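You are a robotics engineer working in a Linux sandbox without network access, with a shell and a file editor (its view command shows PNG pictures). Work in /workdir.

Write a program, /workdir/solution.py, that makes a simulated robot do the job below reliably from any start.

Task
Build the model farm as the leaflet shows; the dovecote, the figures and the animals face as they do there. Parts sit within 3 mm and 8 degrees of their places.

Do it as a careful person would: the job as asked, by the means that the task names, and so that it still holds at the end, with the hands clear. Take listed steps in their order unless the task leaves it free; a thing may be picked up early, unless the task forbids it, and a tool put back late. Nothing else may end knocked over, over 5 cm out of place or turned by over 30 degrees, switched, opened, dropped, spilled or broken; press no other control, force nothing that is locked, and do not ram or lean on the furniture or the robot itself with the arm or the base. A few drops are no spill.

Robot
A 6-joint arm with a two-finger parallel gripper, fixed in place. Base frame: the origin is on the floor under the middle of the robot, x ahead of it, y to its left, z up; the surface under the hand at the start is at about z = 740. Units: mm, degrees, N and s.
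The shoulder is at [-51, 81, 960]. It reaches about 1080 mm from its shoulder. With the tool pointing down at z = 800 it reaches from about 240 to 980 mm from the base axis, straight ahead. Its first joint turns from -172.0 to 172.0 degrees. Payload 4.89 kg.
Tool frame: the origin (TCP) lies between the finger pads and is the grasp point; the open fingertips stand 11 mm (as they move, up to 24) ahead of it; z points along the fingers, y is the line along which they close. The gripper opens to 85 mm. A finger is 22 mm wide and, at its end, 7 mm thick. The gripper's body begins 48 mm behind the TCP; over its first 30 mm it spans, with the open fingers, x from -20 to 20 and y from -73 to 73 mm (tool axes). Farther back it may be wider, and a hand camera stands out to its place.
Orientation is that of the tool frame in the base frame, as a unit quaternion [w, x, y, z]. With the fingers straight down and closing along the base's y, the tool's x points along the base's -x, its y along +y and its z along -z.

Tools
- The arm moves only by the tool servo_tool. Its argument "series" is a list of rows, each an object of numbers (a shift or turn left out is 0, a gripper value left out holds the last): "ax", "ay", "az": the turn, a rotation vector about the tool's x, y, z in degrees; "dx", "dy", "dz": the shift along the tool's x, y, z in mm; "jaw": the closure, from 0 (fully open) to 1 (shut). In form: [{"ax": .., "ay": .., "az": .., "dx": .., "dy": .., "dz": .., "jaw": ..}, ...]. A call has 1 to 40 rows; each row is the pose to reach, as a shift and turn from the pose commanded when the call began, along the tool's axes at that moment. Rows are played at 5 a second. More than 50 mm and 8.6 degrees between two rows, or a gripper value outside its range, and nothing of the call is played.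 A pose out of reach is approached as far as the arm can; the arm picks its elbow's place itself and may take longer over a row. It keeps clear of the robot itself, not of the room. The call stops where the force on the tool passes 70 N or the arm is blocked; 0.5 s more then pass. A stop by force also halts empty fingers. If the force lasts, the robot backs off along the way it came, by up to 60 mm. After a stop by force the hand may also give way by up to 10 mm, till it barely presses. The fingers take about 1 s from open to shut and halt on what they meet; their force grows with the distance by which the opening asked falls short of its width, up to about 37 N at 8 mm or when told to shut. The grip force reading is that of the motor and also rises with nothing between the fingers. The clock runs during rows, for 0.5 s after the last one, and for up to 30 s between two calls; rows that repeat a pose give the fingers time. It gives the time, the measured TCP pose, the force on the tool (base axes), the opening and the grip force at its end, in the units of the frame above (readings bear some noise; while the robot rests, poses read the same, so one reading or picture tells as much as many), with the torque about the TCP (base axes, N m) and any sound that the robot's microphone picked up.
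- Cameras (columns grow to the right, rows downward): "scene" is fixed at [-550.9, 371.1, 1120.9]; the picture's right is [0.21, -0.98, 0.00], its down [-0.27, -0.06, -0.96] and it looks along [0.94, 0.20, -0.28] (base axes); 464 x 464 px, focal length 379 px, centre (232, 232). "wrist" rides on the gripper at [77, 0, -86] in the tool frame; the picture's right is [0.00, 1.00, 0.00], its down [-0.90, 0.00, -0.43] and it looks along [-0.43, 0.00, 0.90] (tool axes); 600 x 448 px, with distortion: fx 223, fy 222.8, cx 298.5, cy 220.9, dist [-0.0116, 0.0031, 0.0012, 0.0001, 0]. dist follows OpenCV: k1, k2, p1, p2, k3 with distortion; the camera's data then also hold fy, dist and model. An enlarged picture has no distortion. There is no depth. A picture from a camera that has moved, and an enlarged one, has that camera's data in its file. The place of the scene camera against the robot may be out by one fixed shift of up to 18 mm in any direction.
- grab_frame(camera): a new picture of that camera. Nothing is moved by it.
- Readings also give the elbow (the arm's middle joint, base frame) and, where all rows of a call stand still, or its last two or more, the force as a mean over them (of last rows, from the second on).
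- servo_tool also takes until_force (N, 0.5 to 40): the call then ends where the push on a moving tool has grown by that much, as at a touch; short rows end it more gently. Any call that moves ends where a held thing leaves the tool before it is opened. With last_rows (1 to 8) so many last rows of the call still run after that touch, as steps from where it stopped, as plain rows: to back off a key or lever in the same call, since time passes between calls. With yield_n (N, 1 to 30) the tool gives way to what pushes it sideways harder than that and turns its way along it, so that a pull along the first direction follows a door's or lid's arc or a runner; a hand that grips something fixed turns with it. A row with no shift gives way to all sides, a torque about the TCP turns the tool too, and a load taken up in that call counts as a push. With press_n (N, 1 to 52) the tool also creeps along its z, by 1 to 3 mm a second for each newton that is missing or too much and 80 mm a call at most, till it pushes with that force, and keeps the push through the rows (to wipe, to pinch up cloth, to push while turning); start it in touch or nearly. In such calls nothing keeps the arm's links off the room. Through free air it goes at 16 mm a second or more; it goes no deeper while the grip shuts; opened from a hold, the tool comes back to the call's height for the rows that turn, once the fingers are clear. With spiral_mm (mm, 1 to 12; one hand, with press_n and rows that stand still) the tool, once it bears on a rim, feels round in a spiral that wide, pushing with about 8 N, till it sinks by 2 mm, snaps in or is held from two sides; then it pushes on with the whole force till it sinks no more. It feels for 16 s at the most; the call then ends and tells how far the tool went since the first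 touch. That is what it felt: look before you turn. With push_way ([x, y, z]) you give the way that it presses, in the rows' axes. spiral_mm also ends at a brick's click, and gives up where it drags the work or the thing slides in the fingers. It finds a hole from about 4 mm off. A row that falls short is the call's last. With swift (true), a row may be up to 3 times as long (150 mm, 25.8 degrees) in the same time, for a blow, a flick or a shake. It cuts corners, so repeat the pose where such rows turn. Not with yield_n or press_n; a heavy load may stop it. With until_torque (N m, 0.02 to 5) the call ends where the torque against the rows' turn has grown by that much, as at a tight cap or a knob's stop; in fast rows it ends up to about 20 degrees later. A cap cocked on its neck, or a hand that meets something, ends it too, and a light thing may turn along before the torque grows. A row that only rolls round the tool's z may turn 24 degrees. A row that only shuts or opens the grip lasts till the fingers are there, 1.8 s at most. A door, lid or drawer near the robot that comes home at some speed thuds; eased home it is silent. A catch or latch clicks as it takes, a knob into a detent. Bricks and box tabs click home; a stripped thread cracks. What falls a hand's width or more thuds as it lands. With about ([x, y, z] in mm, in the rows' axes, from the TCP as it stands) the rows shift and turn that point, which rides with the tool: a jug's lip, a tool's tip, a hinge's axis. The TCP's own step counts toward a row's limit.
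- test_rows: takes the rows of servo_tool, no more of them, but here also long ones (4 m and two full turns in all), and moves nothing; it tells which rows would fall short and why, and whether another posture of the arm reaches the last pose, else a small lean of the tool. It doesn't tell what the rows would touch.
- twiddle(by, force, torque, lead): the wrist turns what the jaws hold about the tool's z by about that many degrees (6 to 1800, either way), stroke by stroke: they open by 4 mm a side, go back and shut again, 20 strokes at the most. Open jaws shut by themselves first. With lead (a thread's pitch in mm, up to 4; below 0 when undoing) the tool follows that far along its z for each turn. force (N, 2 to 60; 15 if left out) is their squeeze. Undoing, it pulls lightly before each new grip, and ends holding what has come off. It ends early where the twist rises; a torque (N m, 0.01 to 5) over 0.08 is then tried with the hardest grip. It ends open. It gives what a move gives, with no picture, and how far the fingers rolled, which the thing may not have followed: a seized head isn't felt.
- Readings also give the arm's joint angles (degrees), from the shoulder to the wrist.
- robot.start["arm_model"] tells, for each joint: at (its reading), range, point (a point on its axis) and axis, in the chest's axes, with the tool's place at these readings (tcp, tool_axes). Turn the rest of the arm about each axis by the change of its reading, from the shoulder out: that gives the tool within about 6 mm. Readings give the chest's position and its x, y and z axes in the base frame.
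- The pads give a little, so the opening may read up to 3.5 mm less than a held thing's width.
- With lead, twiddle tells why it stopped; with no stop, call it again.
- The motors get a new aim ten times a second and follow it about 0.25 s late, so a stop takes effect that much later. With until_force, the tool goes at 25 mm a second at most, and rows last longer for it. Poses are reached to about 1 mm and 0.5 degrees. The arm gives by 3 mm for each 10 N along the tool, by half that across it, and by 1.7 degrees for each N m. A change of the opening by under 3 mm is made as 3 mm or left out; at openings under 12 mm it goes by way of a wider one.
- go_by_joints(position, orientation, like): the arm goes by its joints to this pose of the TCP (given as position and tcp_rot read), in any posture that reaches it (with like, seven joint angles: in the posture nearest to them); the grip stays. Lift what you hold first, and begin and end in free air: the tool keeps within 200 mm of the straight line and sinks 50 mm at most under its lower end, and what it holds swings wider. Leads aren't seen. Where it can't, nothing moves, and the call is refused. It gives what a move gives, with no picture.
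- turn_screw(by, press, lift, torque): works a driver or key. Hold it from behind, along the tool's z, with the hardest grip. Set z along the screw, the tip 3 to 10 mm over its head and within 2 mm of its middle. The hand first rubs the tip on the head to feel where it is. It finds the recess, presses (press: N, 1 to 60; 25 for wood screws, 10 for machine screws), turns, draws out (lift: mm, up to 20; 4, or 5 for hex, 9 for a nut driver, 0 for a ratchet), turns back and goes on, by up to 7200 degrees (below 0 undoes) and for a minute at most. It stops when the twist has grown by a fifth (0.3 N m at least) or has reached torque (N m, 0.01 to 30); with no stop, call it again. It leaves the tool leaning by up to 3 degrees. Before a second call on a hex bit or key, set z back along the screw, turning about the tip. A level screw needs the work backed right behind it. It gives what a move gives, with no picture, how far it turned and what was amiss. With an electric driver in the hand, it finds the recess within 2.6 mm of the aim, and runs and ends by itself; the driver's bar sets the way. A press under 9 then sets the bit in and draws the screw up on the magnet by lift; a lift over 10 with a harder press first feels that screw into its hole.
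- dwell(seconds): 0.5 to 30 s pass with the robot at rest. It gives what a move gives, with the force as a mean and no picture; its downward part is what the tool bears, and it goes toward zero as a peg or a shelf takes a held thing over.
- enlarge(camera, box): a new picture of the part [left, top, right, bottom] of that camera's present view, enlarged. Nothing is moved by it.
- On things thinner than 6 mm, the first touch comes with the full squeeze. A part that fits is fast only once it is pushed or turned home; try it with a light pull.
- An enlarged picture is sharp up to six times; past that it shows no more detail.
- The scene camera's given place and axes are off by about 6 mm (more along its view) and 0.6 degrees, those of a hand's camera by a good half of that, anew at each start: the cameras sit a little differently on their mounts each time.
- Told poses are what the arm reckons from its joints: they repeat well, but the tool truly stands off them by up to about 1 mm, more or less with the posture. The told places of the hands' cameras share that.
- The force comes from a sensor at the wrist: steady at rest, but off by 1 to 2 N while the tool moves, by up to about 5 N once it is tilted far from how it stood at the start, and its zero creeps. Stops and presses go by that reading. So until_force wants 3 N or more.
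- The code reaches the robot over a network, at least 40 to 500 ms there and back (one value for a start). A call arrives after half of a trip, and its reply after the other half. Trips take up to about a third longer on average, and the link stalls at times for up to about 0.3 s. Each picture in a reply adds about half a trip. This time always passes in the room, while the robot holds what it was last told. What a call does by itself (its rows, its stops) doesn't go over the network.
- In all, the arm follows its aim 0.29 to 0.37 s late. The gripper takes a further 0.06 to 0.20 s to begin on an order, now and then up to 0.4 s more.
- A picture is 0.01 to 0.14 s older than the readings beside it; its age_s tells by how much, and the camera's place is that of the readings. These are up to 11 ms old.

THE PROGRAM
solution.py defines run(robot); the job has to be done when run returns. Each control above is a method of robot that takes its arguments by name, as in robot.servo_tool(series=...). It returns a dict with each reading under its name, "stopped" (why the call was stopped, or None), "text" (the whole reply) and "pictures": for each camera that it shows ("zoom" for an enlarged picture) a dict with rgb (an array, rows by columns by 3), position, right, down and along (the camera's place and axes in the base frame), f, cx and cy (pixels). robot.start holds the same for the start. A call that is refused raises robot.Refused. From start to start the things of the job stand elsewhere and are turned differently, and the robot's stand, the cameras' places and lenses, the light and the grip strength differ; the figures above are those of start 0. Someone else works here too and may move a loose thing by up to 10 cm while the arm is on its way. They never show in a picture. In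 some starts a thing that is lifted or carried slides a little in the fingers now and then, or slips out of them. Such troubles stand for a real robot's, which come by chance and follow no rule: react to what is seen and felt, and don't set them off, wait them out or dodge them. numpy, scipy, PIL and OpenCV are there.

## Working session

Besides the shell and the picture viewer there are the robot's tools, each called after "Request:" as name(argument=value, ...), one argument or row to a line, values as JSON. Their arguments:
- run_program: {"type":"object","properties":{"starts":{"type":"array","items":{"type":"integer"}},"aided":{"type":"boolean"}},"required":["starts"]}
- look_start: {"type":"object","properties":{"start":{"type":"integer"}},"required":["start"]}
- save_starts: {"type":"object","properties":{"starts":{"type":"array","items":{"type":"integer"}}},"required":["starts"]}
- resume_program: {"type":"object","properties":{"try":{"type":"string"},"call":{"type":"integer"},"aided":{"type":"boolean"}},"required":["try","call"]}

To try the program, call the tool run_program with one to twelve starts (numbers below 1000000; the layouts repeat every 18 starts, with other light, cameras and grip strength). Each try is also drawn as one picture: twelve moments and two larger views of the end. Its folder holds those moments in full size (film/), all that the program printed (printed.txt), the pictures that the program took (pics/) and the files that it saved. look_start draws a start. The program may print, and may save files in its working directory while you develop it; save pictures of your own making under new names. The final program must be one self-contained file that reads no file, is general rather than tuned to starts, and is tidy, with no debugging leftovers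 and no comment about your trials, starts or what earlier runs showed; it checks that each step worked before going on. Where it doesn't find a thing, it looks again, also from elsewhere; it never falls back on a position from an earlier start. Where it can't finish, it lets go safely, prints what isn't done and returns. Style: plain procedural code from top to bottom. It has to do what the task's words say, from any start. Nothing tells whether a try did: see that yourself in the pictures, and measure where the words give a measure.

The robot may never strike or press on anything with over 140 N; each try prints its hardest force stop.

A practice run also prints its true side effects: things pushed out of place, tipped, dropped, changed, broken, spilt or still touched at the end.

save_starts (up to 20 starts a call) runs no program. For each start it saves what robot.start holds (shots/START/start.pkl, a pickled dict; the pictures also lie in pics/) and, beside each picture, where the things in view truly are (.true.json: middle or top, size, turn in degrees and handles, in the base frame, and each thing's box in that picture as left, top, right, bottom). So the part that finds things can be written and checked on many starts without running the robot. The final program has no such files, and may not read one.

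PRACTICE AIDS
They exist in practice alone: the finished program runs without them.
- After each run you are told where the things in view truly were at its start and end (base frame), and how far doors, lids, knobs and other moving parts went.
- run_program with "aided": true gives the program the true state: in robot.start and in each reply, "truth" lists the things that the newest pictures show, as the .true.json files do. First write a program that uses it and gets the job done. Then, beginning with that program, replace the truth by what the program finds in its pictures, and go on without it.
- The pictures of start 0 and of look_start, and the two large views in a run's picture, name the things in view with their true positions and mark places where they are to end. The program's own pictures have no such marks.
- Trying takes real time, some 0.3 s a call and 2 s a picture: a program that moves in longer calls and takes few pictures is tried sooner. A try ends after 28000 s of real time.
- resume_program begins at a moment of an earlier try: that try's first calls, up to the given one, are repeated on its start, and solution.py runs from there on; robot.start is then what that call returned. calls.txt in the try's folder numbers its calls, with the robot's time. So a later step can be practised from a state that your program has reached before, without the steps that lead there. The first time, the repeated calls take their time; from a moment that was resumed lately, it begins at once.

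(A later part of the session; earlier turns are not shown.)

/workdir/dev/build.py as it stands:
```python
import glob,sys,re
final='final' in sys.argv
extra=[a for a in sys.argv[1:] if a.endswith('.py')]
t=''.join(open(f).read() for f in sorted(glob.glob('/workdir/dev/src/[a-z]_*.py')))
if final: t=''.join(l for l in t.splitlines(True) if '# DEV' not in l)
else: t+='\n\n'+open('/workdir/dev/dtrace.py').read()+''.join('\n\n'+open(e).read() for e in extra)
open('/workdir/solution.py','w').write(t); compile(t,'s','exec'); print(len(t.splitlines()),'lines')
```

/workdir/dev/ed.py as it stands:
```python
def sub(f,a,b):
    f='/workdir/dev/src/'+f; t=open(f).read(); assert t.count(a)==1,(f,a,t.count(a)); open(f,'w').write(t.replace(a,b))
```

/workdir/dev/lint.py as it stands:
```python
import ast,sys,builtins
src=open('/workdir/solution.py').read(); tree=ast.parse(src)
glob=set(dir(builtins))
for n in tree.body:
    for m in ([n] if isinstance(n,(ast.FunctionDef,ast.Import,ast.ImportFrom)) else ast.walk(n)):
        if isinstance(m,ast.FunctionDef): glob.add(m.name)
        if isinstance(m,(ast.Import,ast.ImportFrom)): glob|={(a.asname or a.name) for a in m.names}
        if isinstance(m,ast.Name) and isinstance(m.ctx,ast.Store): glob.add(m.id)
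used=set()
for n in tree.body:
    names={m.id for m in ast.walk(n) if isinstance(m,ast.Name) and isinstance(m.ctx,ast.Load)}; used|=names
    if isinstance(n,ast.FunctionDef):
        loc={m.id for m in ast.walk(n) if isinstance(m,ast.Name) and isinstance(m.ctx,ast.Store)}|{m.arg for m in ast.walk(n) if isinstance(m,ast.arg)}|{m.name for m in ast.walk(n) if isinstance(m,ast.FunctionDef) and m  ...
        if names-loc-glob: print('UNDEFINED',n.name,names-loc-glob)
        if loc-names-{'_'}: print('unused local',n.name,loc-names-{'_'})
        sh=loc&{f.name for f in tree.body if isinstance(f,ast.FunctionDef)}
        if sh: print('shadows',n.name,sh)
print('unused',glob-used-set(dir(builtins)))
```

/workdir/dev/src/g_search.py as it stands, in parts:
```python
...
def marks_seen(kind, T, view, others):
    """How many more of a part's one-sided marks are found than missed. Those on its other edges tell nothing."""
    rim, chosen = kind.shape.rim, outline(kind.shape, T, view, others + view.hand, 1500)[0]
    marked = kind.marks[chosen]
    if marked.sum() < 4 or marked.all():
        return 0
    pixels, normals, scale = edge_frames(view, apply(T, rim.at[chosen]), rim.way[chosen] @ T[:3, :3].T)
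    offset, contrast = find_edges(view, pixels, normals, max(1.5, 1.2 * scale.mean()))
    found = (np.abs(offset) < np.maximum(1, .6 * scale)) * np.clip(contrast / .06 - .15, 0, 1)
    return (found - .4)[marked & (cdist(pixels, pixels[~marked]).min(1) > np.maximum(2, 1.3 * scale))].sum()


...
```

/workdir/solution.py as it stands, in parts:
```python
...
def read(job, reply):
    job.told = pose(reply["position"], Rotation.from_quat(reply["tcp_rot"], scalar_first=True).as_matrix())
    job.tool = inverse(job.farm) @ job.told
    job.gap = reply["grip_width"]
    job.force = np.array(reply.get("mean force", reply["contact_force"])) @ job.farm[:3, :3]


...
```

```bash
cd /workdir/dev; cat t45.py; echo ------; cat t46.py; echo -----; cat un.py; ls ../runs | tail -30
```

```text
# facing data from the unaided runs: edges and colours for the true pose and its quarter turns
from un import *
cv2.setNumThreads(1)
parts,places=make_parts(model(plate(),area=1e4)); K={p.kind.name:p.kind for p in parts}
F=[(solid(furniture()),np.eye(4),-.1)]
for k in K.values():
    if len(k.alike)==1:
        s=k.shape.skin; D=cdist(s.at*(-1,-1,1),s.at[:4000])
        k.twin=s.material[D.argmin(1)]
        near=np.array([D[i][s.material[:4000]==s.material[i]].min() for i in range(len(D))])
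        k.tints=np.flatnonzero((near>4)&(k.twin!=s.material))
        print(k.name,len(k.tints),np.unique(s.material[k.tints],return_counts=True),np.unique(k.twin[k.tints]))
def tint(job,k,T,v,others):
    s=k.shape.skin; eye=apply(inverse(T),v.eye); n=k.tints
    w=(unit(eye-s.at[n])*s.normal[n]).sum(1); n,w=n[w>.1],w[w>.1]
    if not len(n): return 0,0,0
    P=apply(T,s.at[n]); ok=in_sight(v,P,[(k.shape,T,-.05)]+others+v.hand)
    if not ok.any(): return 0,0,0
    n,w,P=n[ok],w[ok],P[ok]
    r,g,b=(sample(v.rgb,project(v,P)[None])[0]>>2).astype(np.int32).T; c=r<<12|g<<6|b
    return (w*job.colours[s.material[n],c]).sum(),(w*job.colours[k.twin[n],c]).sum(),w.sum()
def hits(kind,T,view,others):
    rim, chosen = kind.shape.rim, outline(kind.shape, T, view, others + view.hand, 1500)[0]
    marked = kind.marks[chosen]
    if marked.sum() < 4 or marked.all(): return 0,0,0,0
    pixels, normals, scale = edge_frames(view, apply(T, rim.at[chosen]), rim.way[chosen] @ T[:3, :3].T)
    offset, contrast = find_edges(view, pixels, normals, max(1.5, 1.2 * scale.mean()))
    use=marked & (cdist(pixels, pixels[~marked]).min(1) > np.maximum(2, 1.3 * scale)); near=np.abs(offset) < np.maximum(1, .6 * scale)
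    return use.sum(),*[(near*np.clip(contrast / c - d, 0, 1))[use].sum() for c,d in ((.06,.15),(.06,.7),(.1,.5))]
def data(job,k,T,v,oth):
    return [(*hits(k,U,v,oth),*tint(job,k,U,v,oth)) for y in (0,90,180,270) for U in [T@turn(Z,y)]]
R=[]
ones=[(i,p.kind,p.pose) for i,p in enumerate(places) if len(p.kind.alike)==1]
for d in sys.argv[2:]:
    try: job,P=calib(d)
    except AssertionError: print('no calib',d); continue
    calls=list(P); V={c:load(P[c],job,40) for c in calls[7:]}
    first=[V[c] for c in calls[7:31]]; last=[V[c] for c in calls[-4:]]
    slots=[(k,pose((*s,0))) for k in K.values() for s in k.slots]
    for i,k,home in ones:
        for stage,T in [(0,pose((*s,0))) for s in k.slots]+[(0,pose((200,-150,0)))]*(k.build is dovecote_loft)+[(1,home)]:
            inslots=[(q.shape,U,.5) for q,U in slots if q is not k]
            oth=F+([(p.kind.shape,p.pose,.5) for p in places[:i]] if stage else inslots)
            for c,v in V.items():
                if np.linalg.norm(v.eye-apply(T,k.centre))<250 and views_of(k,T,[v]):
                    U,sh=fit_pose(k.shape,T,[v],oth,(2.5,1.5,1,.7),(1.5,1.5,.3,.3,.3,2))
                    if sh[0]>.72 and distance(k,T,U)<2.5 and np.linalg.norm((inverse(job.farm)@v.tool)[:3,3]-apply(T,k.centre))>42:
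                        R.append((d[-9:],c,k.name,'one',stage,np.array([data(job,k,U,v,oth)])))
            w=views_of(k,T,last if stage else first)
            oth=F+([(p.kind.shape,p.pose,.5) for p in places if p.kind is not k] if stage else inslots)
            if len(w)>1:
                U,sh=fit_pose(k.shape,T,w,oth,(2.5,1.5,1,.8),(1,1,.3,.7,.7,2))
                if mean_share(sh,0)>.62: R.append((d[-9:],0,k.name,'many',stage,np.array([data(job,k,U,v,oth) for v in w])))
    print(d,len(R),flush=True)
pickle.dump(R,open(sys.argv[1],'wb'))
------
import pickle, numpy as np, collections
np.set_printoptions(suppress=True,linewidth=200,precision=1)
R=sum((pickle.load(open(f'f4{x}.pkl','rb')) for x in 'ab'),[])
R=[r for r in R if not (r[0]=='start7202' and r[2]=='flower seller' and r[4]==1 and 470<r[1]<500)]
R=[r for r in R if not (r[2]=='dovecote loft' and r[4]==0 and r[0] in('start5414','start6309','start7202')) and not (r[2]=='donkey' and r[3]=='many' and r[4]==1)]
for run,c,name,how,stage,D in R:
    D=D.sum(0); m=D[:,1]-.4*D[:,0]
    if m[1:].max()>m[0]+7: print(run,c,name,how,stage,m,'n',D[:,0],'strict',D[:,2]-.4*D[:,0],D[:,3]-.4*D[:,0],'col',D[:,4]-D[:,5])
names=sorted({r[2] for r in R})
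for col,base in ((1,.4),(1,.5),(1,.6),(2,.3),(2,.4),(3,.3),(3,.4)):
  print('measure',col,'base',base)
  for how in ('one','many'):
    row=[]
    for name in names:
        D=np.array([r[5].sum(0) for r in R if r[2]==name and r[3]==how]); m=D[...,col]-base*D[...,0]; g=m[:,0]-m[:,1:].max(1)
        row.append(f"{name[:4]+name[-1]} {g.min():5.1f} {(g>8).mean():.2f}")
    print('  ',how.ljust(4),' | '.join(row))
-----
# views of a run without trace: calibration redone offline
from lib import *
import json, os
from PIL import Image
CAM=pose((77,0,-86),Rotation.from_matrix(np.array([[0,1,0],[-.9037,0,-.4281],[-.4281,0,.9037]]).T).as_matrix())
def raw(d):
    fs=sorted(glob.glob(d+'/pics/*_zoom.png'),key=lambda s:int(s.split('/')[-1].split('_')[0]))
    calls=[int(l.split()[0]) for l in open(d+'/calls.txt') if 'enlarge' in l]
    return dict(zip(calls,fs))
def load(f,job,gap=85):
    j=json.load(open(f[:-4]+'.json')); j['rgb']=np.array(Image.open(f).convert('RGB'))
    v=place_view(make_view(j),job.farm,job.mount); v.tool=v.told@inverse(CAM); v.hand=[(hand(gap).front,inverse(job.farm)@v.tool,1)]; return v
def calib(d):
    p=d+'/calib.pkl'; R=raw(d); job=SimpleNamespace(farm=np.eye(4),mount=np.zeros(7),told=np.eye(4)); fs=list(R.values())
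    if os.path.exists(p): job.farm,job.mount=pickle.load(open(p,'rb'))
    else:
        m,T=match_plate(load(fs[0],job),752); job.farm=T
        ok=solve_mount(job,[load(f,job) for f in fs[:1]+fs[2:7]],load(fs[1],job)); assert ok and m>.45
        pickle.dump((job.farm,job.mount),open(p,'wb'))
    job.colours=colour_table([load(f,job) for f in fs[:1]+fs[2:7]]); return job,R
039_start4513
039_start5405
039_start5414
040_start6300
040_start6303
040_start6306
040_start6309
040_start6312
040_start6315
041_start6309
042_start6309
043_start6309
044_start7201
044_start7205
044_start7206
044_start7210
044_start7214
044_start7217
045_start7202
045_start7204
045_start7208
045_start7211
045_start7213
045_start7216
046_start8100
046_start8103
046_start8107
046_start8109
046_start8112
046_start8115
```

```bash
cd /workdir/dev; python t46.py | tail -22; python - <<'E'
from ed import sub
sub('g_search.py', "np.clip(contrast / .06 - .15, 0, 1)\n    return (found - .4)[marked", "np.clip(contrast / .06 - .7, 0, 1)\n    return (found - .3)[marked")
E
grep -n "marks_seen\|true_facing" src/*.py; diff -r src src_046
```

```text
start8112 308 dovecote foot one 1 [ 0.   0.  22.2  0. ] n [ 0.  0. 37.  0.] strict [ 0.   0.  19.4  0. ] [ 0.   0.  13.3  0. ] col [  0.    0.  -12.3   0. ]
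measure 1 base 0.4
   one  donky  -6.2 0.79 | dovet -22.2 0.87 | dovet -40.6 0.12 | flowr -18.8 0.66 | hen r  -8.6 0.74 | sheep  -9.3 0.97 | shepd  -2.6 0.80
   many donky 193.0 1.00 | dovet  79.4 1.00 | dovet  27.4 1.00 | flowr  42.9 1.00 | hen r  25.4 1.00 | sheep 102.3 1.00 | shepd  22.1 1.00
measure 1 base 0.5
   one  donky  -3.7 0.79 | dovet -18.5 0.87 | dovet -33.0 0.11 | flowr  -9.9 0.74 | hen r  -5.3 0.65 | sheep  -9.0 0.97 | shepd  -1.7 0.76
   many donky 192.1 1.00 | dovet  67.0 1.00 | dovet  14.7 1.00 | flowr  40.5 1.00 | hen r  23.2 1.00 | sheep 105.0 1.00 | shepd  21.7 1.00
measure 1 base 0.6
   one  donky  -4.3 0.80 | dovet -15.7 0.84 | dovet -25.4 0.10 | flowr -10.8 0.70 | hen r  -2.0 0.23 | sheep  -9.8 0.97 | shepd  -4.4 0.77
   many donky 191.2 1.00 | dovet  54.6 1.00 | dovet   2.0 0.99 | flowr  38.1 1.00 | hen r  20.5 1.00 | sheep 105.2 1.00 | shepd  21.3 1.00
measure 2 base 0.3
   one  donky  -3.6 0.80 | dovet -23.1 0.88 | dovet -48.2 0.14 | flowr  -8.4 0.72 | hen r  -1.0 0.75 | sheep  -9.1 0.97 | shepd  -9.2 0.75
   many donky 248.7 1.00 | dovet  90.5 1.00 | dovet  48.6 1.00 | flowr  63.9 1.00 | hen r  26.6 1.00 | sheep 119.8 1.00 | shepd  26.5 1.00
measure 2 base 0.4
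   one  donky  -5.7 0.80 | dovet -19.4 0.87 | dovet -40.6 0.11 | flowr -14.7 0.79 | hen r  -1.7 0.66 | sheep -10.0 0.97 | shepd -15.0 0.80
   many donky 251.1 1.00 | dovet  78.1 1.00 | dovet  35.9 1.00 | flowr  61.5 1.00 | hen r  23.7 1.00 | sheep 122.5 1.00 | shepd  26.9 1.00
measure 3 base 0.3
   one  donky  -4.9 0.80 | dovet -17.0 0.87 | dovet -48.2 0.14 | flowr -14.9 0.74 | hen r  -1.3 0.72 | sheep  -6.8 0.97 | shepd -13.8 0.78
   many donky 229.7 1.00 | dovet  46.4 1.00 | dovet  52.7 1.00 | flowr  69.1 1.00 | hen r  22.3 1.00 | sheep 122.2 1.00 | shepd  26.2 1.00
measure 3 base 0.4
   one  donky  -7.0 0.80 | dovet -13.3 0.84 | dovet -40.6 0.11 | flowr -23.2 0.85 | hen r  -2.1 0.41 | sheep  -7.7 0.97 | shepd -19.6 0.81
   many donky 231.5 1.00 | dovet  31.3 1.00 | dovet  40.0 1.00 | flowr  65.9 1.00 | hen r  19.4 1.00 | sheep 122.9 1.00 | shepd  26.6 1.00
src/g_search.py:147:def marks_seen(kind, T, view, others):
src/g_search.py:159:def true_facing(kind, T, views, others):
src/g_search.py:165:    merits = [sum(marks_seen(kind, U, view, others) for view in views) for U in poses]
src/g_search.py:304:        part.pose = true_facing(part.kind, settle(job, part.kind, fits[0], views, others)[1], views, others)
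src/i_work.py:36:    return mean_share(shares, 0), true_facing(part.kind, T, views, others), np.isfinite(shares).sum()
diff -r src/g_search.py src_046/g_search.py
155,156c155,156
<     found = (np.abs(offset) < np.maximum(1, .6 * scale)) * np.clip(contrast / .06 - .7, 0, 1)
<     return (found - .3)[marked & (cdist(pixels, pixels[~marked]).min(1) > np.maximum(2, 1.3 * scale))].sum()
---
>     found = (np.abs(offset) < np.maximum(1, .6 * scale)) * np.clip(contrast / .06 - .15, 0, 1)
>     return (found - .4)[marked & (cdist(pixels, pixels[~marked]).min(1) > np.maximum(2, 1.3 * scale))].sum()
```

```bash
cd /workdir/dev; python build.py final; grep -n "DEV\|trace\|INJECT\|SLIP\|open(" ../solution.py; python lint.py; awk 'length>120' ../solution.py; cp ../solution.py final_047.py; cp -r src src_047; diff final_046.py final_047.py; python -c "import ast;ast.parse(open('/workdir/solution.py').read())"
```

```text
2132 lines
unused {'run'}
1187,1188c1187,1188
<     found = (np.abs(offset) < np.maximum(1, .6 * scale)) * np.clip(contrast / .06 - .15, 0, 1)
<     return (found - .4)[marked & (cdist(pixels, pixels[~marked]).min(1) > np.maximum(2, 1.3 * scale))].sum()
---
>     found = (np.abs(offset) < np.maximum(1, .6 * scale)) * np.clip(contrast / .06 - .7, 0, 1)
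>     return (found - .3)[marked & (cdist(pixels, pixels[~marked]).min(1) > np.maximum(2, 1.3 * scale))].sum()
```

```bash
cd /workdir; sed -n 1,470p solution.py
```

```text
"""Builds the model farm of the leaflet.

All parts and the furniture are known as sets of convex pieces. The hand camera is calibrated on the green base plate,
the parts are found by fitting their shapes to pictures, and each is then gripped, stood up if it lies, led into its
socket under the camera's eye and checked there.

Lengths are in mm, angles in degrees, poses are 4 x 4 matrices. Unless told otherwise they are in the farm's frame:
the origin lies on the work board under the middle of the base plate, x runs to the right, y towards the leaflet.
"""
import functools
import itertools
from types import SimpleNamespace

import cv2
import numpy as np
from scipy import ndimage
from scipy.optimize import least_squares
from scipy.spatial import ConvexHull
from scipy.spatial.distance import cdist
from scipy.spatial.transform import Rotation

RANDOM = np.random.default_rng(0)
X, Y, Z = np.eye(3)


# ---------------------------------------------------------------------------------------------------------- geometry

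def unit(v):
    v = np.asarray(v, float)
    return v / np.maximum(np.linalg.norm(v, axis=-1, keepdims=True), 1e-9)


def pose(place=(0, 0, 0), axes=np.eye(3)):
    T = np.eye(4)
    T[:3, :3], T[:3, 3] = axes, place
    return T


def matrices(vectors):
    return Rotation.from_rotvec(vectors, degrees=True).as_matrix()


def turn(axis, degrees):
    return pose(axes=matrices(np.asarray(axis) * degrees))


def inverse(T):
    return pose(-T[:3, :3].T @ T[:3, 3], T[:3, :3].T)


def apply(T, points):
    return np.asarray(points, float) @ T[:3, :3].T + T[:3, 3]


def nudge(step):
    """The pose for a shift (step[:3]) and a rotation vector (step[3:6])."""
    return pose(step[:3], matrices(step[3:6]))


def turn_vector(T):
    return Rotation.from_matrix(T[:3, :3]).as_rotvec(degrees=True)


def angle(a, b):
    return float(np.degrees(np.arccos(np.clip(unit(a) @ unit(b), -1, 1))))


def turn_onto(a, b):
    """The shortest turn that takes direction a to direction b."""
    axis = np.cross(a, b)
    if np.linalg.norm(axis) < 1e-6:
        axis = np.cross(a, X if abs(a[0]) < 0.9 else Y)
    return turn(unit(axis), angle(a, b))


def hull(material, points):
    return material, np.array(points, float)


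def box(material, size, foot=(0, 0, 0)):
    """A box whose bottom has its middle at foot."""
    return hull(material, np.array(list(itertools.product((-.5, .5), (-.5, .5), (0, 1)))) * size + foot)


def lathe(material, profile, at=(0, 0, 0), sides=16):
    """A round piece about an upright axis; profile lists (radius, height)."""
    around = np.arange(sides) * 2 * np.pi / sides
    return hull(material, np.array([(r * np.cos(a), r * np.sin(a), z) for r, z in profile for a in around]) + at)


def rod(material, a, b, radius):
    way = np.subtract(b, a)
    points = lathe(material, [(radius, 0), (radius, np.linalg.norm(way))], sides=12)[1]
    return hull(material, apply(turn_onto(Z, unit(way)), points) + a)


def egg(material, middle, radii, dip=0):
    """An ellipsoid whose x axis dips by so many degrees."""
    profile = [(np.sin(a), np.cos(a)) for a in np.linspace(0, np.pi, 9)]
    points = lathe(material, profile, sides=12)[1][:, ::-1] * radii
    return hull(material, apply(turn(Y, dip), points) + middle)


def gable(material, length, width, eaves, ridge):
    return prism(material, length / 2, [(-width / 2, eaves), (width / 2, eaves), (0, ridge)])


def arch(material, x, y, width, bottom, top):
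    r = width / 2
    profile = [(-r, bottom), (r, bottom)] + [(r * np.cos(a), top - r + r * np.sin(a)) for a in np.linspace(0, np.pi, 7)]
    return hull(material, [(x + dx, y + dy, z) for dx, z in profile for dy in (-.2, .5)])


def opening(material, size, at):
    """A hole in a level face, drawn as a thin patch. One size makes it round."""
    if np.isscalar(size):
        return lathe(material, [(size / 2, -.08), (size / 2, .08)], at)
    return box(material, (*size, .16), np.subtract(at, (0, 0, .08)))


def prism(material, half_depth, profile):
    """A piece of even depth along x; profile lists (y, z)."""
    return hull(material, [(x, y, z) for x in (-half_depth, half_depth) for y, z in profile])


def solid(pieces):
    """Convex pieces as bounding planes, for tests of rays and points."""
    hulls = [ConvexHull(points) for _, points in pieces]
    planes = [h.equations[np.unique(h.equations.round(4), axis=0, return_index=True)[1]] for h in hulls]
    corners = [h.points[h.vertices] for h in hulls]
    every = np.vstack(corners)
    middle = (every.min(0) + every.max(0)) / 2
    return SimpleNamespace(hulls=hulls, planes=np.vstack(planes), first=np.cumsum([0] + [len(p) for p in planes[:-1]]),
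                           corners=corners, every=every, middle=middle,
                           radius=np.linalg.norm(every - middle, axis=1).max())


def gaps(shape, points):
    """About how far each point lies outside each piece; below zero it is inside."""
    return np.maximum.reduceat(points @ shape.planes[:, :3].T + shape.planes[:, 3], shape.first, axis=1)


def hidden(shape, points, eye, swell=-.15):
    """Which points the shape, grown by swell, hides from the eye. All is in the shape's frame."""
    start = points @ shape.planes[:, :3].T + shape.planes[:, 3] - swell
    rate = (eye - points) @ shape.planes[:, :3].T
    share = -start / np.where(np.abs(rate) < 1e-9, 1e-9, rate)
    enter = np.maximum.reduceat(np.where(rate <= -1e-9, share, 0), shape.first, axis=1)
    leave = np.minimum.reduceat(np.where(rate > -1e-9, share, 1), shape.first, axis=1)
    return (np.maximum(enter, 0) < np.minimum(leave, 1)).any(1)


def edge_samples(h, spacing):
    """Rows of a point, the edge's direction and the normals of its two faces, along the edges of a convex hull."""
    normals, rows = h.equations[:, :3], []
    for face, corner in itertools.product(range(len(h.simplices)), range(3)):
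        other = h.neighbors[face, corner]
        a, b = h.points[np.delete(h.simplices[face], corner)]
        length = np.linalg.norm(b - a)
        if other > face and normals[face] @ normals[other] < .9999 and length > .8:
            count = max(1, int(length / spacing))
            rows += [(*(a + (b - a) * (k + .5) / count), *(b - a) / length, *normals[face], *normals[other])
                     for k in range(count)]
    return np.array(rows)


def face_samples(h, area):
    """Rows of a point and its normal, one for so much area of a convex hull's surface."""
    triangles = h.points[h.simplices]
    areas = np.linalg.norm(np.cross(triangles[:, 1] - triangles[:, 0], triangles[:, 2] - triangles[:, 0]), axis=1)
    count = max(1, round(h.area / area))
    faces = np.searchsorted(np.cumsum(areas) / areas.sum(), (np.arange(count) + .5) / count)
    points = np.einsum("ni,nij->nj", RANDOM.dirichlet((1, 1, 1), count), triangles[faces])
    return np.hstack([points, h.equations[faces, :3]])


def bare_samples(shape, samples):
    """Joins the pieces' samples in random order, leaving out buried ones; the first column numbers the piece."""
    rows = RANDOM.permutation(np.vstack([np.insert(rows, 0, index, axis=1) for index, rows in enumerate(samples)]))
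    outside = gaps(shape, rows[:, 1:4])
    outside[np.arange(len(rows)), rows[:, 0].astype(int)] = 1
    return rows[outside.min(1) > .02]


def model(pieces, spacing=1.5, area=2.):
    """A solid with samples of its edges (rim) and its surface (skin). Wide roofs, whose edges are ribbed, get few."""
    shape = solid(pieces)
    materials = np.array([material for material, _ in pieces])
    holes = np.array([np.ptp(points[:, 2]) < .2 for _, points in pieces])
    ribbed = (materials != WOOD) & [np.ptp(points[:, 1]) > 100 for _, points in pieces]
    rim = bare_samples(shape, [edge_samples(h, spacing * (4 if few else 1)) for h, few in zip(shape.hulls, ribbed)])
    rim[holes[rim[:, 0].astype(int)]] *= [1] * 7 + [-1, -1, 1] * 2  # the walls of a hole face inwards
    shape.rim = SimpleNamespace(piece=rim[:, 0], at=rim[:, 1:4], way=rim[:, 4:7], left=rim[:, 7:10],
                                right=rim[:, 10:13], sharp=(rim[:, 7:10] * rim[:, 10:13]).sum(1) < .8)
    skin = bare_samples(shape, [face_samples(h, area) for h in shape.hulls])
    shape.skin = SimpleNamespace(piece=skin[:, 0], material=materials[skin[:, 0].astype(int)], at=skin[:, 1:4],
                                 normal=skin[:, 4:7])
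    return shape


def trimmed(shape, keep):
    """The shape with only some of its rim samples."""
    rim = SimpleNamespace(**{name: rows[keep] for name, rows in vars(shape.rim).items()})
    return SimpleNamespace(**{**vars(shape), "rim": rim})


# ------------------------------------------------------------------------------------------------------------ shapes

(OCHRE, WALNUT, TILE, STONE, RECESS, BRASS, LEAF, MOSS, GREY, WHITE, BLACK, BLUE, RED, CLOAK, STRAW, LILAC,
 GRASS, WOOD) = range(18)
TABLE, TRAY_TOP, SOCKET_FLOOR, PLATE_TOP = -12, 9, 10, 20
TABLE_HEIGHT = 740  # above the floor


def long_wall():
    return [box(OCHRE, (130, 12, 75))]


def short_wall():
    pieces = [box(OCHRE, (12, 38, 75))]
    for side in (-1, 1):
        pieces += [box(BLACK, (.8, 12, 18.4), (side * 6.1, 0, 36.9))]
        pieces += [box(BLUE, (1.0, 7.2, 20.2), (side * 5.8, y, 36.3)) for y in (-9.5, 9.5)]
    return pieces


def post():
    return [box(WALNUT, (14, 14, 63)), lathe(STRAW, [(3.1, 62), (3.0, 70.6), (1.9, 73)])]


def beam():
    return [box(WALNUT, (140, 18, 12))] + [opening(BLACK, 7, (x, 0, z)) for x in (-59, 59) for z in (0, 12)]


def barn_roof():
    return [box(WALNUT, (104, 56, 7)), box(WALNUT, (150, 106, 3.9), (0, 0, 7.4)), gable(TILE, 150, 106, 10.5, 33.4),
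            box(OCHRE, (18, 18, 30), (0, 0, 24)), opening(BLACK, (12.0, 12.0), (0, 0, 54))]


def dovecote_foot():
    return [box(STONE, (48, 48, 60)), opening(RECESS, (32.9, 33.1), (0, 0, 60)), arch(BLUE, 0, -24, 18.2, 10.4, 43.9)]


def dovecote_loft():
    return ([box(STONE, (32, 32, 9)), box(STONE, (48, 48, 42), (0, 0, 8)), opening(RECESS, (33, 33), (0, 0, 50)),
             box(LEAF, (42, 1, 5.3), (0, -23.9, 16.6))] + [arch(BLACK, x, -24, 8, 23.5, 36) for x in (-13, 0, 13)])


def dovecote_roof():
    slopes = np.vstack([box(TILE, (56, 56, 10.5), (0, 0, 8.5))[1], box(TILE, (16, 16, 1), (0, 0, 34.1))[1]])
    return [box(TILE, (32, 32, 9)), hull(TILE, slopes), box(TILE, (16, 16, 13), (0, 0, 34)),
            opening(BLACK, 7.2, (0, 0, 47))]


def finial():
    return [lathe(BRASS, [(2.1, 0), (2.7, 1), (3.0, 13)]), lathe(BRASS, [(7, 12.0), (7, 22.1), (2.5, 25.5)]),
            egg(BRASS, (0, 0, 29.0), (4.4, 4.5, 4.4)), lathe(BRASS, [(1.7, 31), (.5, 42)], sides=12)]


def well():
    return ([box(STONE, (38, 38, 32)), opening(BLACK, 16.1, (0, 0, 32))]
            + [opening(BLACK, 5.8, (x, 0, 32)) for x in (-13.9, 14.0)])


def canopy():
    return ([lathe(BLACK, [(1.5, 0), (2.2, 1.5), (2.2, 42)], (x, 0, 0), 12) for x in (-14.0, 14.0)]
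            + [rod(WALNUT, (-13, 0, 31.3), (13, 0, 31.2), 2.7), box(WALNUT, (37.1, 16.8, 9), (0, 0, 40.6)),
               gable(TILE, 40, 22, 49.4, 57)])


def cypress():
    return [box(WALNUT, (16, 16, 12.3)),
            lathe(LEAF, [(7.4, 11.3), (11.0, 20), (12.6, 32), (12.4, 50), (10.1, 70), (6.8, 90), (.8, 110)], sides=12)]


def donkey():
    pieces = [box(MOSS, (48, 18, 11.7)), egg(GREY, (-1.8, 0, 36.8), (19.4, 8.6, 8.5)),
              rod(GREY, (11.8, 0, 39.9), (18.3, 0, 50.2), 4.2), egg(BLACK, (22.8, 0, 49.9), (7.1, 4.2, 4.3), 20)]
    for side in (-1, 1):
        pieces += [rod(GREY, (x, side * 4.2, 9), (x, side * 3.9, 32), 2.0) for x in (-14.1, 9.7)]
        pieces += [rod(BLACK, (18.3, side * 2, 52), (17.3, side * 3.5, 60.1), 1.3)]
    return pieces


def sheep():
    pieces = [box(MOSS, (32, 18, 12.2)), egg(WHITE, (-2.1, 0, 29.0), (12.9, 8.6, 8.5)),
              rod(WHITE, (7.0, 0, 31), (11.8, 0, 37.8), 4.1), egg(BLACK, (15.0, 0, 37.7), (7.2, 4.3, 4.3), 20)]
    for side in (-1, 1):
        pieces += [rod(BLACK, (x, side * 4.0, 11), (x, side * 4.1, 25), 2.1) for x in (-9.8, 6.5)]
        pieces += [rod(BLACK, (12.0, side * 2, 40.3), (11, side * 6.7, 41), 1.3)]
    return pieces


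def figure(dress, hat, extras):
    pieces = [box(MOSS, (22, 22, 12.0)), lathe(dress, [(10.5, 11), (8.5, 46.0), (4.0, 52.0)]),
              egg(STRAW, (0, 0, 56.5), (5.5, 5.5, 5.5)), lathe(hat, [(9.5, 61.0), (9.5, 62.5)]),
              lathe(hat, [(5.0, 62), (4.6, 68.0)])]
    for side in (-1, 1):
        pieces += [rod(dress, (side * 8.0, 0, 47.5), (side * 10.6, -2.0, 37.5), 2.5),
                   rod(dress, (side * 10.6, -2.0, 37.5), (side * 4.5, -8.5, 34.0), 2.3)]
    return pieces + extras


def shepherd():
    return figure(CLOAK, BLACK, [rod(STRAW, (7.1, -10.8, 11), (6.9, -10.6, 64), 1)])


def flower_seller():
    apron = [(x, y + dy, z) for x in (-5.6, 5.5) for y, z in ((-10.7, 13.4), (-10.9, 33)) for dy in (0, 2)]
    lavender = [(x, y, z) for w, z in ((0.9, 30), (6.4, 47)) for x in (-w, w) for y in (-12.0, -10)]
    return figure(RED, STRAW, [hull(OCHRE, apron), hull(LILAC, lavender)])


def hen_keeper():
    hen = [egg(STRAW, (0, -8.8, 39.8), (5.1, 4.0, 6.3)), box(RED, (8.0, 1.8, 4.0), (0, -9.1, 47.1))]
    return figure(WHITE, BLUE, hen)


def bulk(build):
    """What the fingers feel of a part; for the finely shaped ones it is plainer than their looks."""
    pieces = build()
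    if build in (donkey, sheep):
        half, top = (24, 56) if build is donkey else (16, 42)
        profile = [(-.8 * half, 12), (-.8 * half, top * .84), (half - 7, top), (half, top), (half + 5, top * .89),
                   (half + 5, top * .79), (.7 * half, 12)]
        return [pieces[0], hull(GREY, [(x, y, z) for x, z in profile for y in (-8.5, 8.5)])]
    if build is canopy:
        return pieces[:2] + [prism(TILE, 20, [(-11, 42), (11, 42), (-11, 49), (11, 49), (0, 57)])]
    if build in FIGURES:
        return [pieces[0], lathe(WHITE, [(10.4, 12), (9.6, 46)], sides=10), lathe(WHITE, [(7, 45), (7, 67)])]
    if build is cypress:
        return [pieces[0], lathe(LEAF, [(8, 12), (12.4, 30), (12.4, 48.5), (8.1, 82), (.4, 110)], sides=12)]
    if build is finial:
        return [pieces[0], lathe(BRASS, [(7.6, 12), (7.6, 22)], sides=8), lathe(BRASS, [(1.9, 21), (1.7, 42)])]
    return pieces[:1] if build is short_wall else pieces


FIGURES = (shepherd, flower_seller, hen_keeper)

# The plate's sockets: x, y and their size.
SOCKETS = [(-75, 70, 131, 13), (-134, 39, 13, 39), (-16, 39, 13, 39), (-134, -3, 15, 15), (-16, -3, 15, 15),
           (-75, 25, 49, 19), (50, -48, 39, 39), (80, 45, 49, 49), (27, 62, 17, 17), (132, 55, 17, 17),
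           (-73, -60, 33, 19), (-127, -58, 23, 23), (-15, -58, 23, 23), (115, -52, 23, 23)]


def slab(material, *spans):
    return hull(material, list(itertools.product(*spans)))


def plate():
    return ([slab(GRASS, (-160, 150), (-88, 88), (SOCKET_FLOOR, PLATE_TOP))]
            + [opening(BLACK, size, (x, y, PLATE_TOP)) for x, y, *size in SOCKETS])


def furniture():
    """The table, the work board, the plate, the two trays and the two holders."""
    return [slab(WOOD, (-570, 560), (-254, 550), (-40, TABLE)), slab(WOOD, (-425, 415), (-209, 119), (TABLE, 0)),
            slab(WOOD, (-160, 150), (-88, 88), (0, PLATE_TOP)), slab(WOOD, (-410, -185), (-25, 112), (0, TRAY_TOP)),
            slab(WOOD, (185, 403), (-90, 112), (0, TRAY_TOP)), slab(WOOD, (350, 410), (-155, -125), (0, 24)),
            slab(WOOD, (80, 110), (-180, -150), (0, 12))]


def leaflet(width):
    """The room for the leaflet on its stand, from the middle of its lower edge."""
    return [hull(WHITE, [(x, y, z) for x in (-width / 2, width / 2) for y, z in ((1, 0), (123, 285), (330, 0))])]


def finger_tip(gap):
    """How far the fingertips stand ahead of the TCP."""
    return np.sqrt(57.5 ** 2 - (gap / 2 - 5.7) ** 2) - 33.2


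@functools.cache
def hand(gap):
    """The hand in the tool's frame, opened by gap. cloud samples all of it; front is what its camera can see of it."""
    h, t = gap / 2, finger_tip(gap)
    elbow = 62 + gap * .14
    sides = [(11, [(h, t), (h + 7.3, t), (h, t - 38), (h + 7.3, t - 38)]),
             (12, [(h + 7, t - 7), (h + 13, t - 7), (h + 32, t - 46), (h + 32, t - 56), (h + 1, t - 50),
                   (h + 1, t - 38)]),
             (19.5, [(h + 1, t - 39), (h + 14, t - 39), (h + 14, t - 48), (h + 1, t - 50), (7, -75), (20, -80)]),
             (14, [(h + 20, t - 46), (h + 32, t - 46), (elbow, -62), (elbow, -100), (20, -100)])]
    pieces = [prism(BLACK, depth, np.multiply(profile, (side, 1))) for depth, profile in sides for side in (-1, 1)]
    pieces += [prism(BLACK, 20, [(-16, -48), (16, -48), (42, -78), (-42, -78)]), lathe(BLACK, [(38, -78), (40, -190)]),
               box(BLACK, (35, 28, 52), (-37.5, 0, -112)), box(BLACK, (42, 14, 33), (55, 0, -125)),
               hull(BLACK, [(x, y, z) for y in (-14, 14) for x, z in ((64, -76), (87, -62), (98, -88), (73, -106))])]
    shape = solid(pieces)
    shape.front = solid(pieces[:10])
    edges = bare_samples(shape, [edge_samples(h, 4) for h in shape.hulls])
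    faces = bare_samples(shape, [face_samples(h, 30) for h in shape.hulls])
    points = np.vstack([edges[:, 1:4], faces[faces[:, 6] > -.7, 1:4]])
    coarse = np.where(points[:, 2:] > t - 25, points // 4, points // 9 + 100)
    points = np.vstack([shape.every, points[np.unique(coarse, axis=0, return_index=True)[1]]])
    shape.cloud = np.vstack([points[points[:, 2] > -130], lathe(BLACK, [(45, z) for z in (-145, -165, -190)])[1],
                             lathe(BLACK, [(r, z) for r in (70, 110, 150) for z in (-195, -290)], sides=12)[1]])
    return shape


# ------------------------------------------------------------------------------------------------------------- kinds

# For each shape: how many turns about its upright axis look alike, how deep it goes into its place, and the slots
# that the trays have for it.
KINDS = {long_wall: (2, 10, [(-275, 80)]), short_wall: (2, 10, [(-389.5, 80), (-389.5, 5)]),
         post: (4, 10, [(-325, 10), (-275, 10)]), donkey: (1, 10, [(-220, 10)]), beam: (2, 10, []),
         barn_roof: (2, 7, []), well: (2, 10, [(300, 65)]), dovecote_foot: (1, 10, [(220, 65)]), canopy: (2, 14, []),
         dovecote_loft: (1, 8, []), dovecote_roof: (4, 8, []), finial: (8, 12, []),
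         cypress: (4, 10, [(375, 80), (375, 10)]), sheep: (1, 10, [(325, -70)]), shepherd: (1, 10, [(210, -20)]),
         flower_seller: (1, 10, [(265, -20)]), hen_keeper: (1, 10, [(320, -10)])}

# The leaflet's steps in their order: the shape, its place and the shapes that it is lined up with, if not the plate.
STEPS = [(short_wall, (-134, 39, 10), []), (short_wall, (-16, 39, 10), []), (long_wall, (-75, 70, 10), []),
         (post, (-134, -3, 10), []), (post, (-16, -3, 10), []), (donkey, (-75, 25, 10), []),
         (beam, (-75, -3, 73), [post]), (barn_roof, (-75, 35, 78), []),
         (well, (50, -48, 10), []), (dovecote_foot, (80, 45, 10), []),
         (canopy, (50, -48, 28), [well]), (dovecote_loft, (80, 45, 62), [dovecote_foot]),
         (dovecote_roof, (80, 45, 104), [dovecote_loft]), (finial, (80, 45, 139), [dovecote_roof]),
         (cypress, (27, 62, 10), []), (cypress, (132, 55, 10), []), (sheep, (-73, -60, 10), []),
         (shepherd, (-127, -58, 10), []), (flower_seller, (-15, -58, 10), []), (hen_keeper, (115, -52, 10), [])]

SIGHTS = unit([p for p in itertools.product(range(-2, 3), repeat=3) if 2 in np.abs(p)])
SPOTS = 200


def resting_faces(shape, centre, tipping):
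    """The directions that can point down with the shape at rest, even if it is tipped by so many degrees."""
    planes = ConvexHull(shape.every - centre).equations
    faces = []
    for normal in planes[np.argsort(-planes[:, 3]), :3]:
        rays = apply(turn_onto(Z, normal), [apply(turn(Z, a) @ turn(X, tipping), Z) for a in range(0, 360, 45)])
        exits = planes[(rays @ planes[:, :3].T / -planes[:, 3]).argmax(1), :3]
        if (exits @ normal > .9995).all() and all(face @ normal < .99 for face in faces):
            faces.append(normal)
    return faces


def edges_seen(shape, eye):
    chosen = facing_edges(shape, eye)[0][:2 * SPOTS]
    return chosen[~hidden(shape, shape.rim.at[chosen], eye, -.05)]


def make_kind(build):
    folds, depth, slots = KINDS[build]
    shape, body = model(build()), model(bulk(build))
    if build is beam:  # its long edges look like those of any dark seam, so its ends count for more
        shape = trimmed(shape, (np.abs(shape.rim.at[:, 0]) > 50) | (RANDOM.random(len(shape.rim.at)) < .35))
    middles = [(c.min(0) + c.mean(0) * 2 + c.max(0)) / 4 for c in body.corners]
    centre = np.average(middles, 0, [h.area for h in body.hulls])
    spots, normals = shape.skin.at[:SPOTS], shape.skin.normal[:SPOTS]
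    showing = np.array([np.maximum(normals @ way, 0) * ~hidden(shape, spots, 500 * way, -.05) for way in SIGHTS])
    lines = np.array([np.resize(edges_seen(shape, 500 * way), SPOTS) for way in SIGHTS])
    alike = [turn(Z, 360 * k / folds) for k in range(folds)]
    if build in (beam, long_wall):
        alike += [T @ pose(2 * shape.middle) @ turn(X, 180) for T in alike]
    play = [turn(X, lean) for lean in ((0, -3.5, 3.5, -7, 7) if build is canopy else (0,))]  # loose in its holes
    rests = resting_faces(body, centre, 4)
    if build is dovecote_roof:  # too flat to be set upright from its side, but let go at a slant it rights itself
        rests += [apply(turn(axis, 30), -Z) for axis in (X, -X, Y, -Y)]
    corners = body.every[ConvexHull(body.every).vertices]
    carved = build in (donkey, sheep, cypress, *FIGURES)
    true = trimmed(shape, (shape.rim.piece == 0) | (RANDOM.random(len(shape.rim.at)) < (.15 if carved else 1)))
    marks = cdist(shape.rim.at * (-1, -1, 1), shape.rim.at).min(1) > 1.2
    return SimpleNamespace(build=build, name=build.__name__.replace("_", " "), shape=shape, body=body, true=true,
                           marks=marks, centre=centre, alike=alike, depth=depth, slots=slots, lines=lines,
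                           showing=showing.astype(np.float32), corners=corners, play=play, grips=None,
                           cloud=np.vstack([corners, body.rim.at[:250], body.skin.at[:150]]),
                           lies=[-Z] + resting_faces(body, centre, 0), rests=rests)


def make_parts(lawn):
    """One record for each part and one for each place; places are in the order of the steps."""
```

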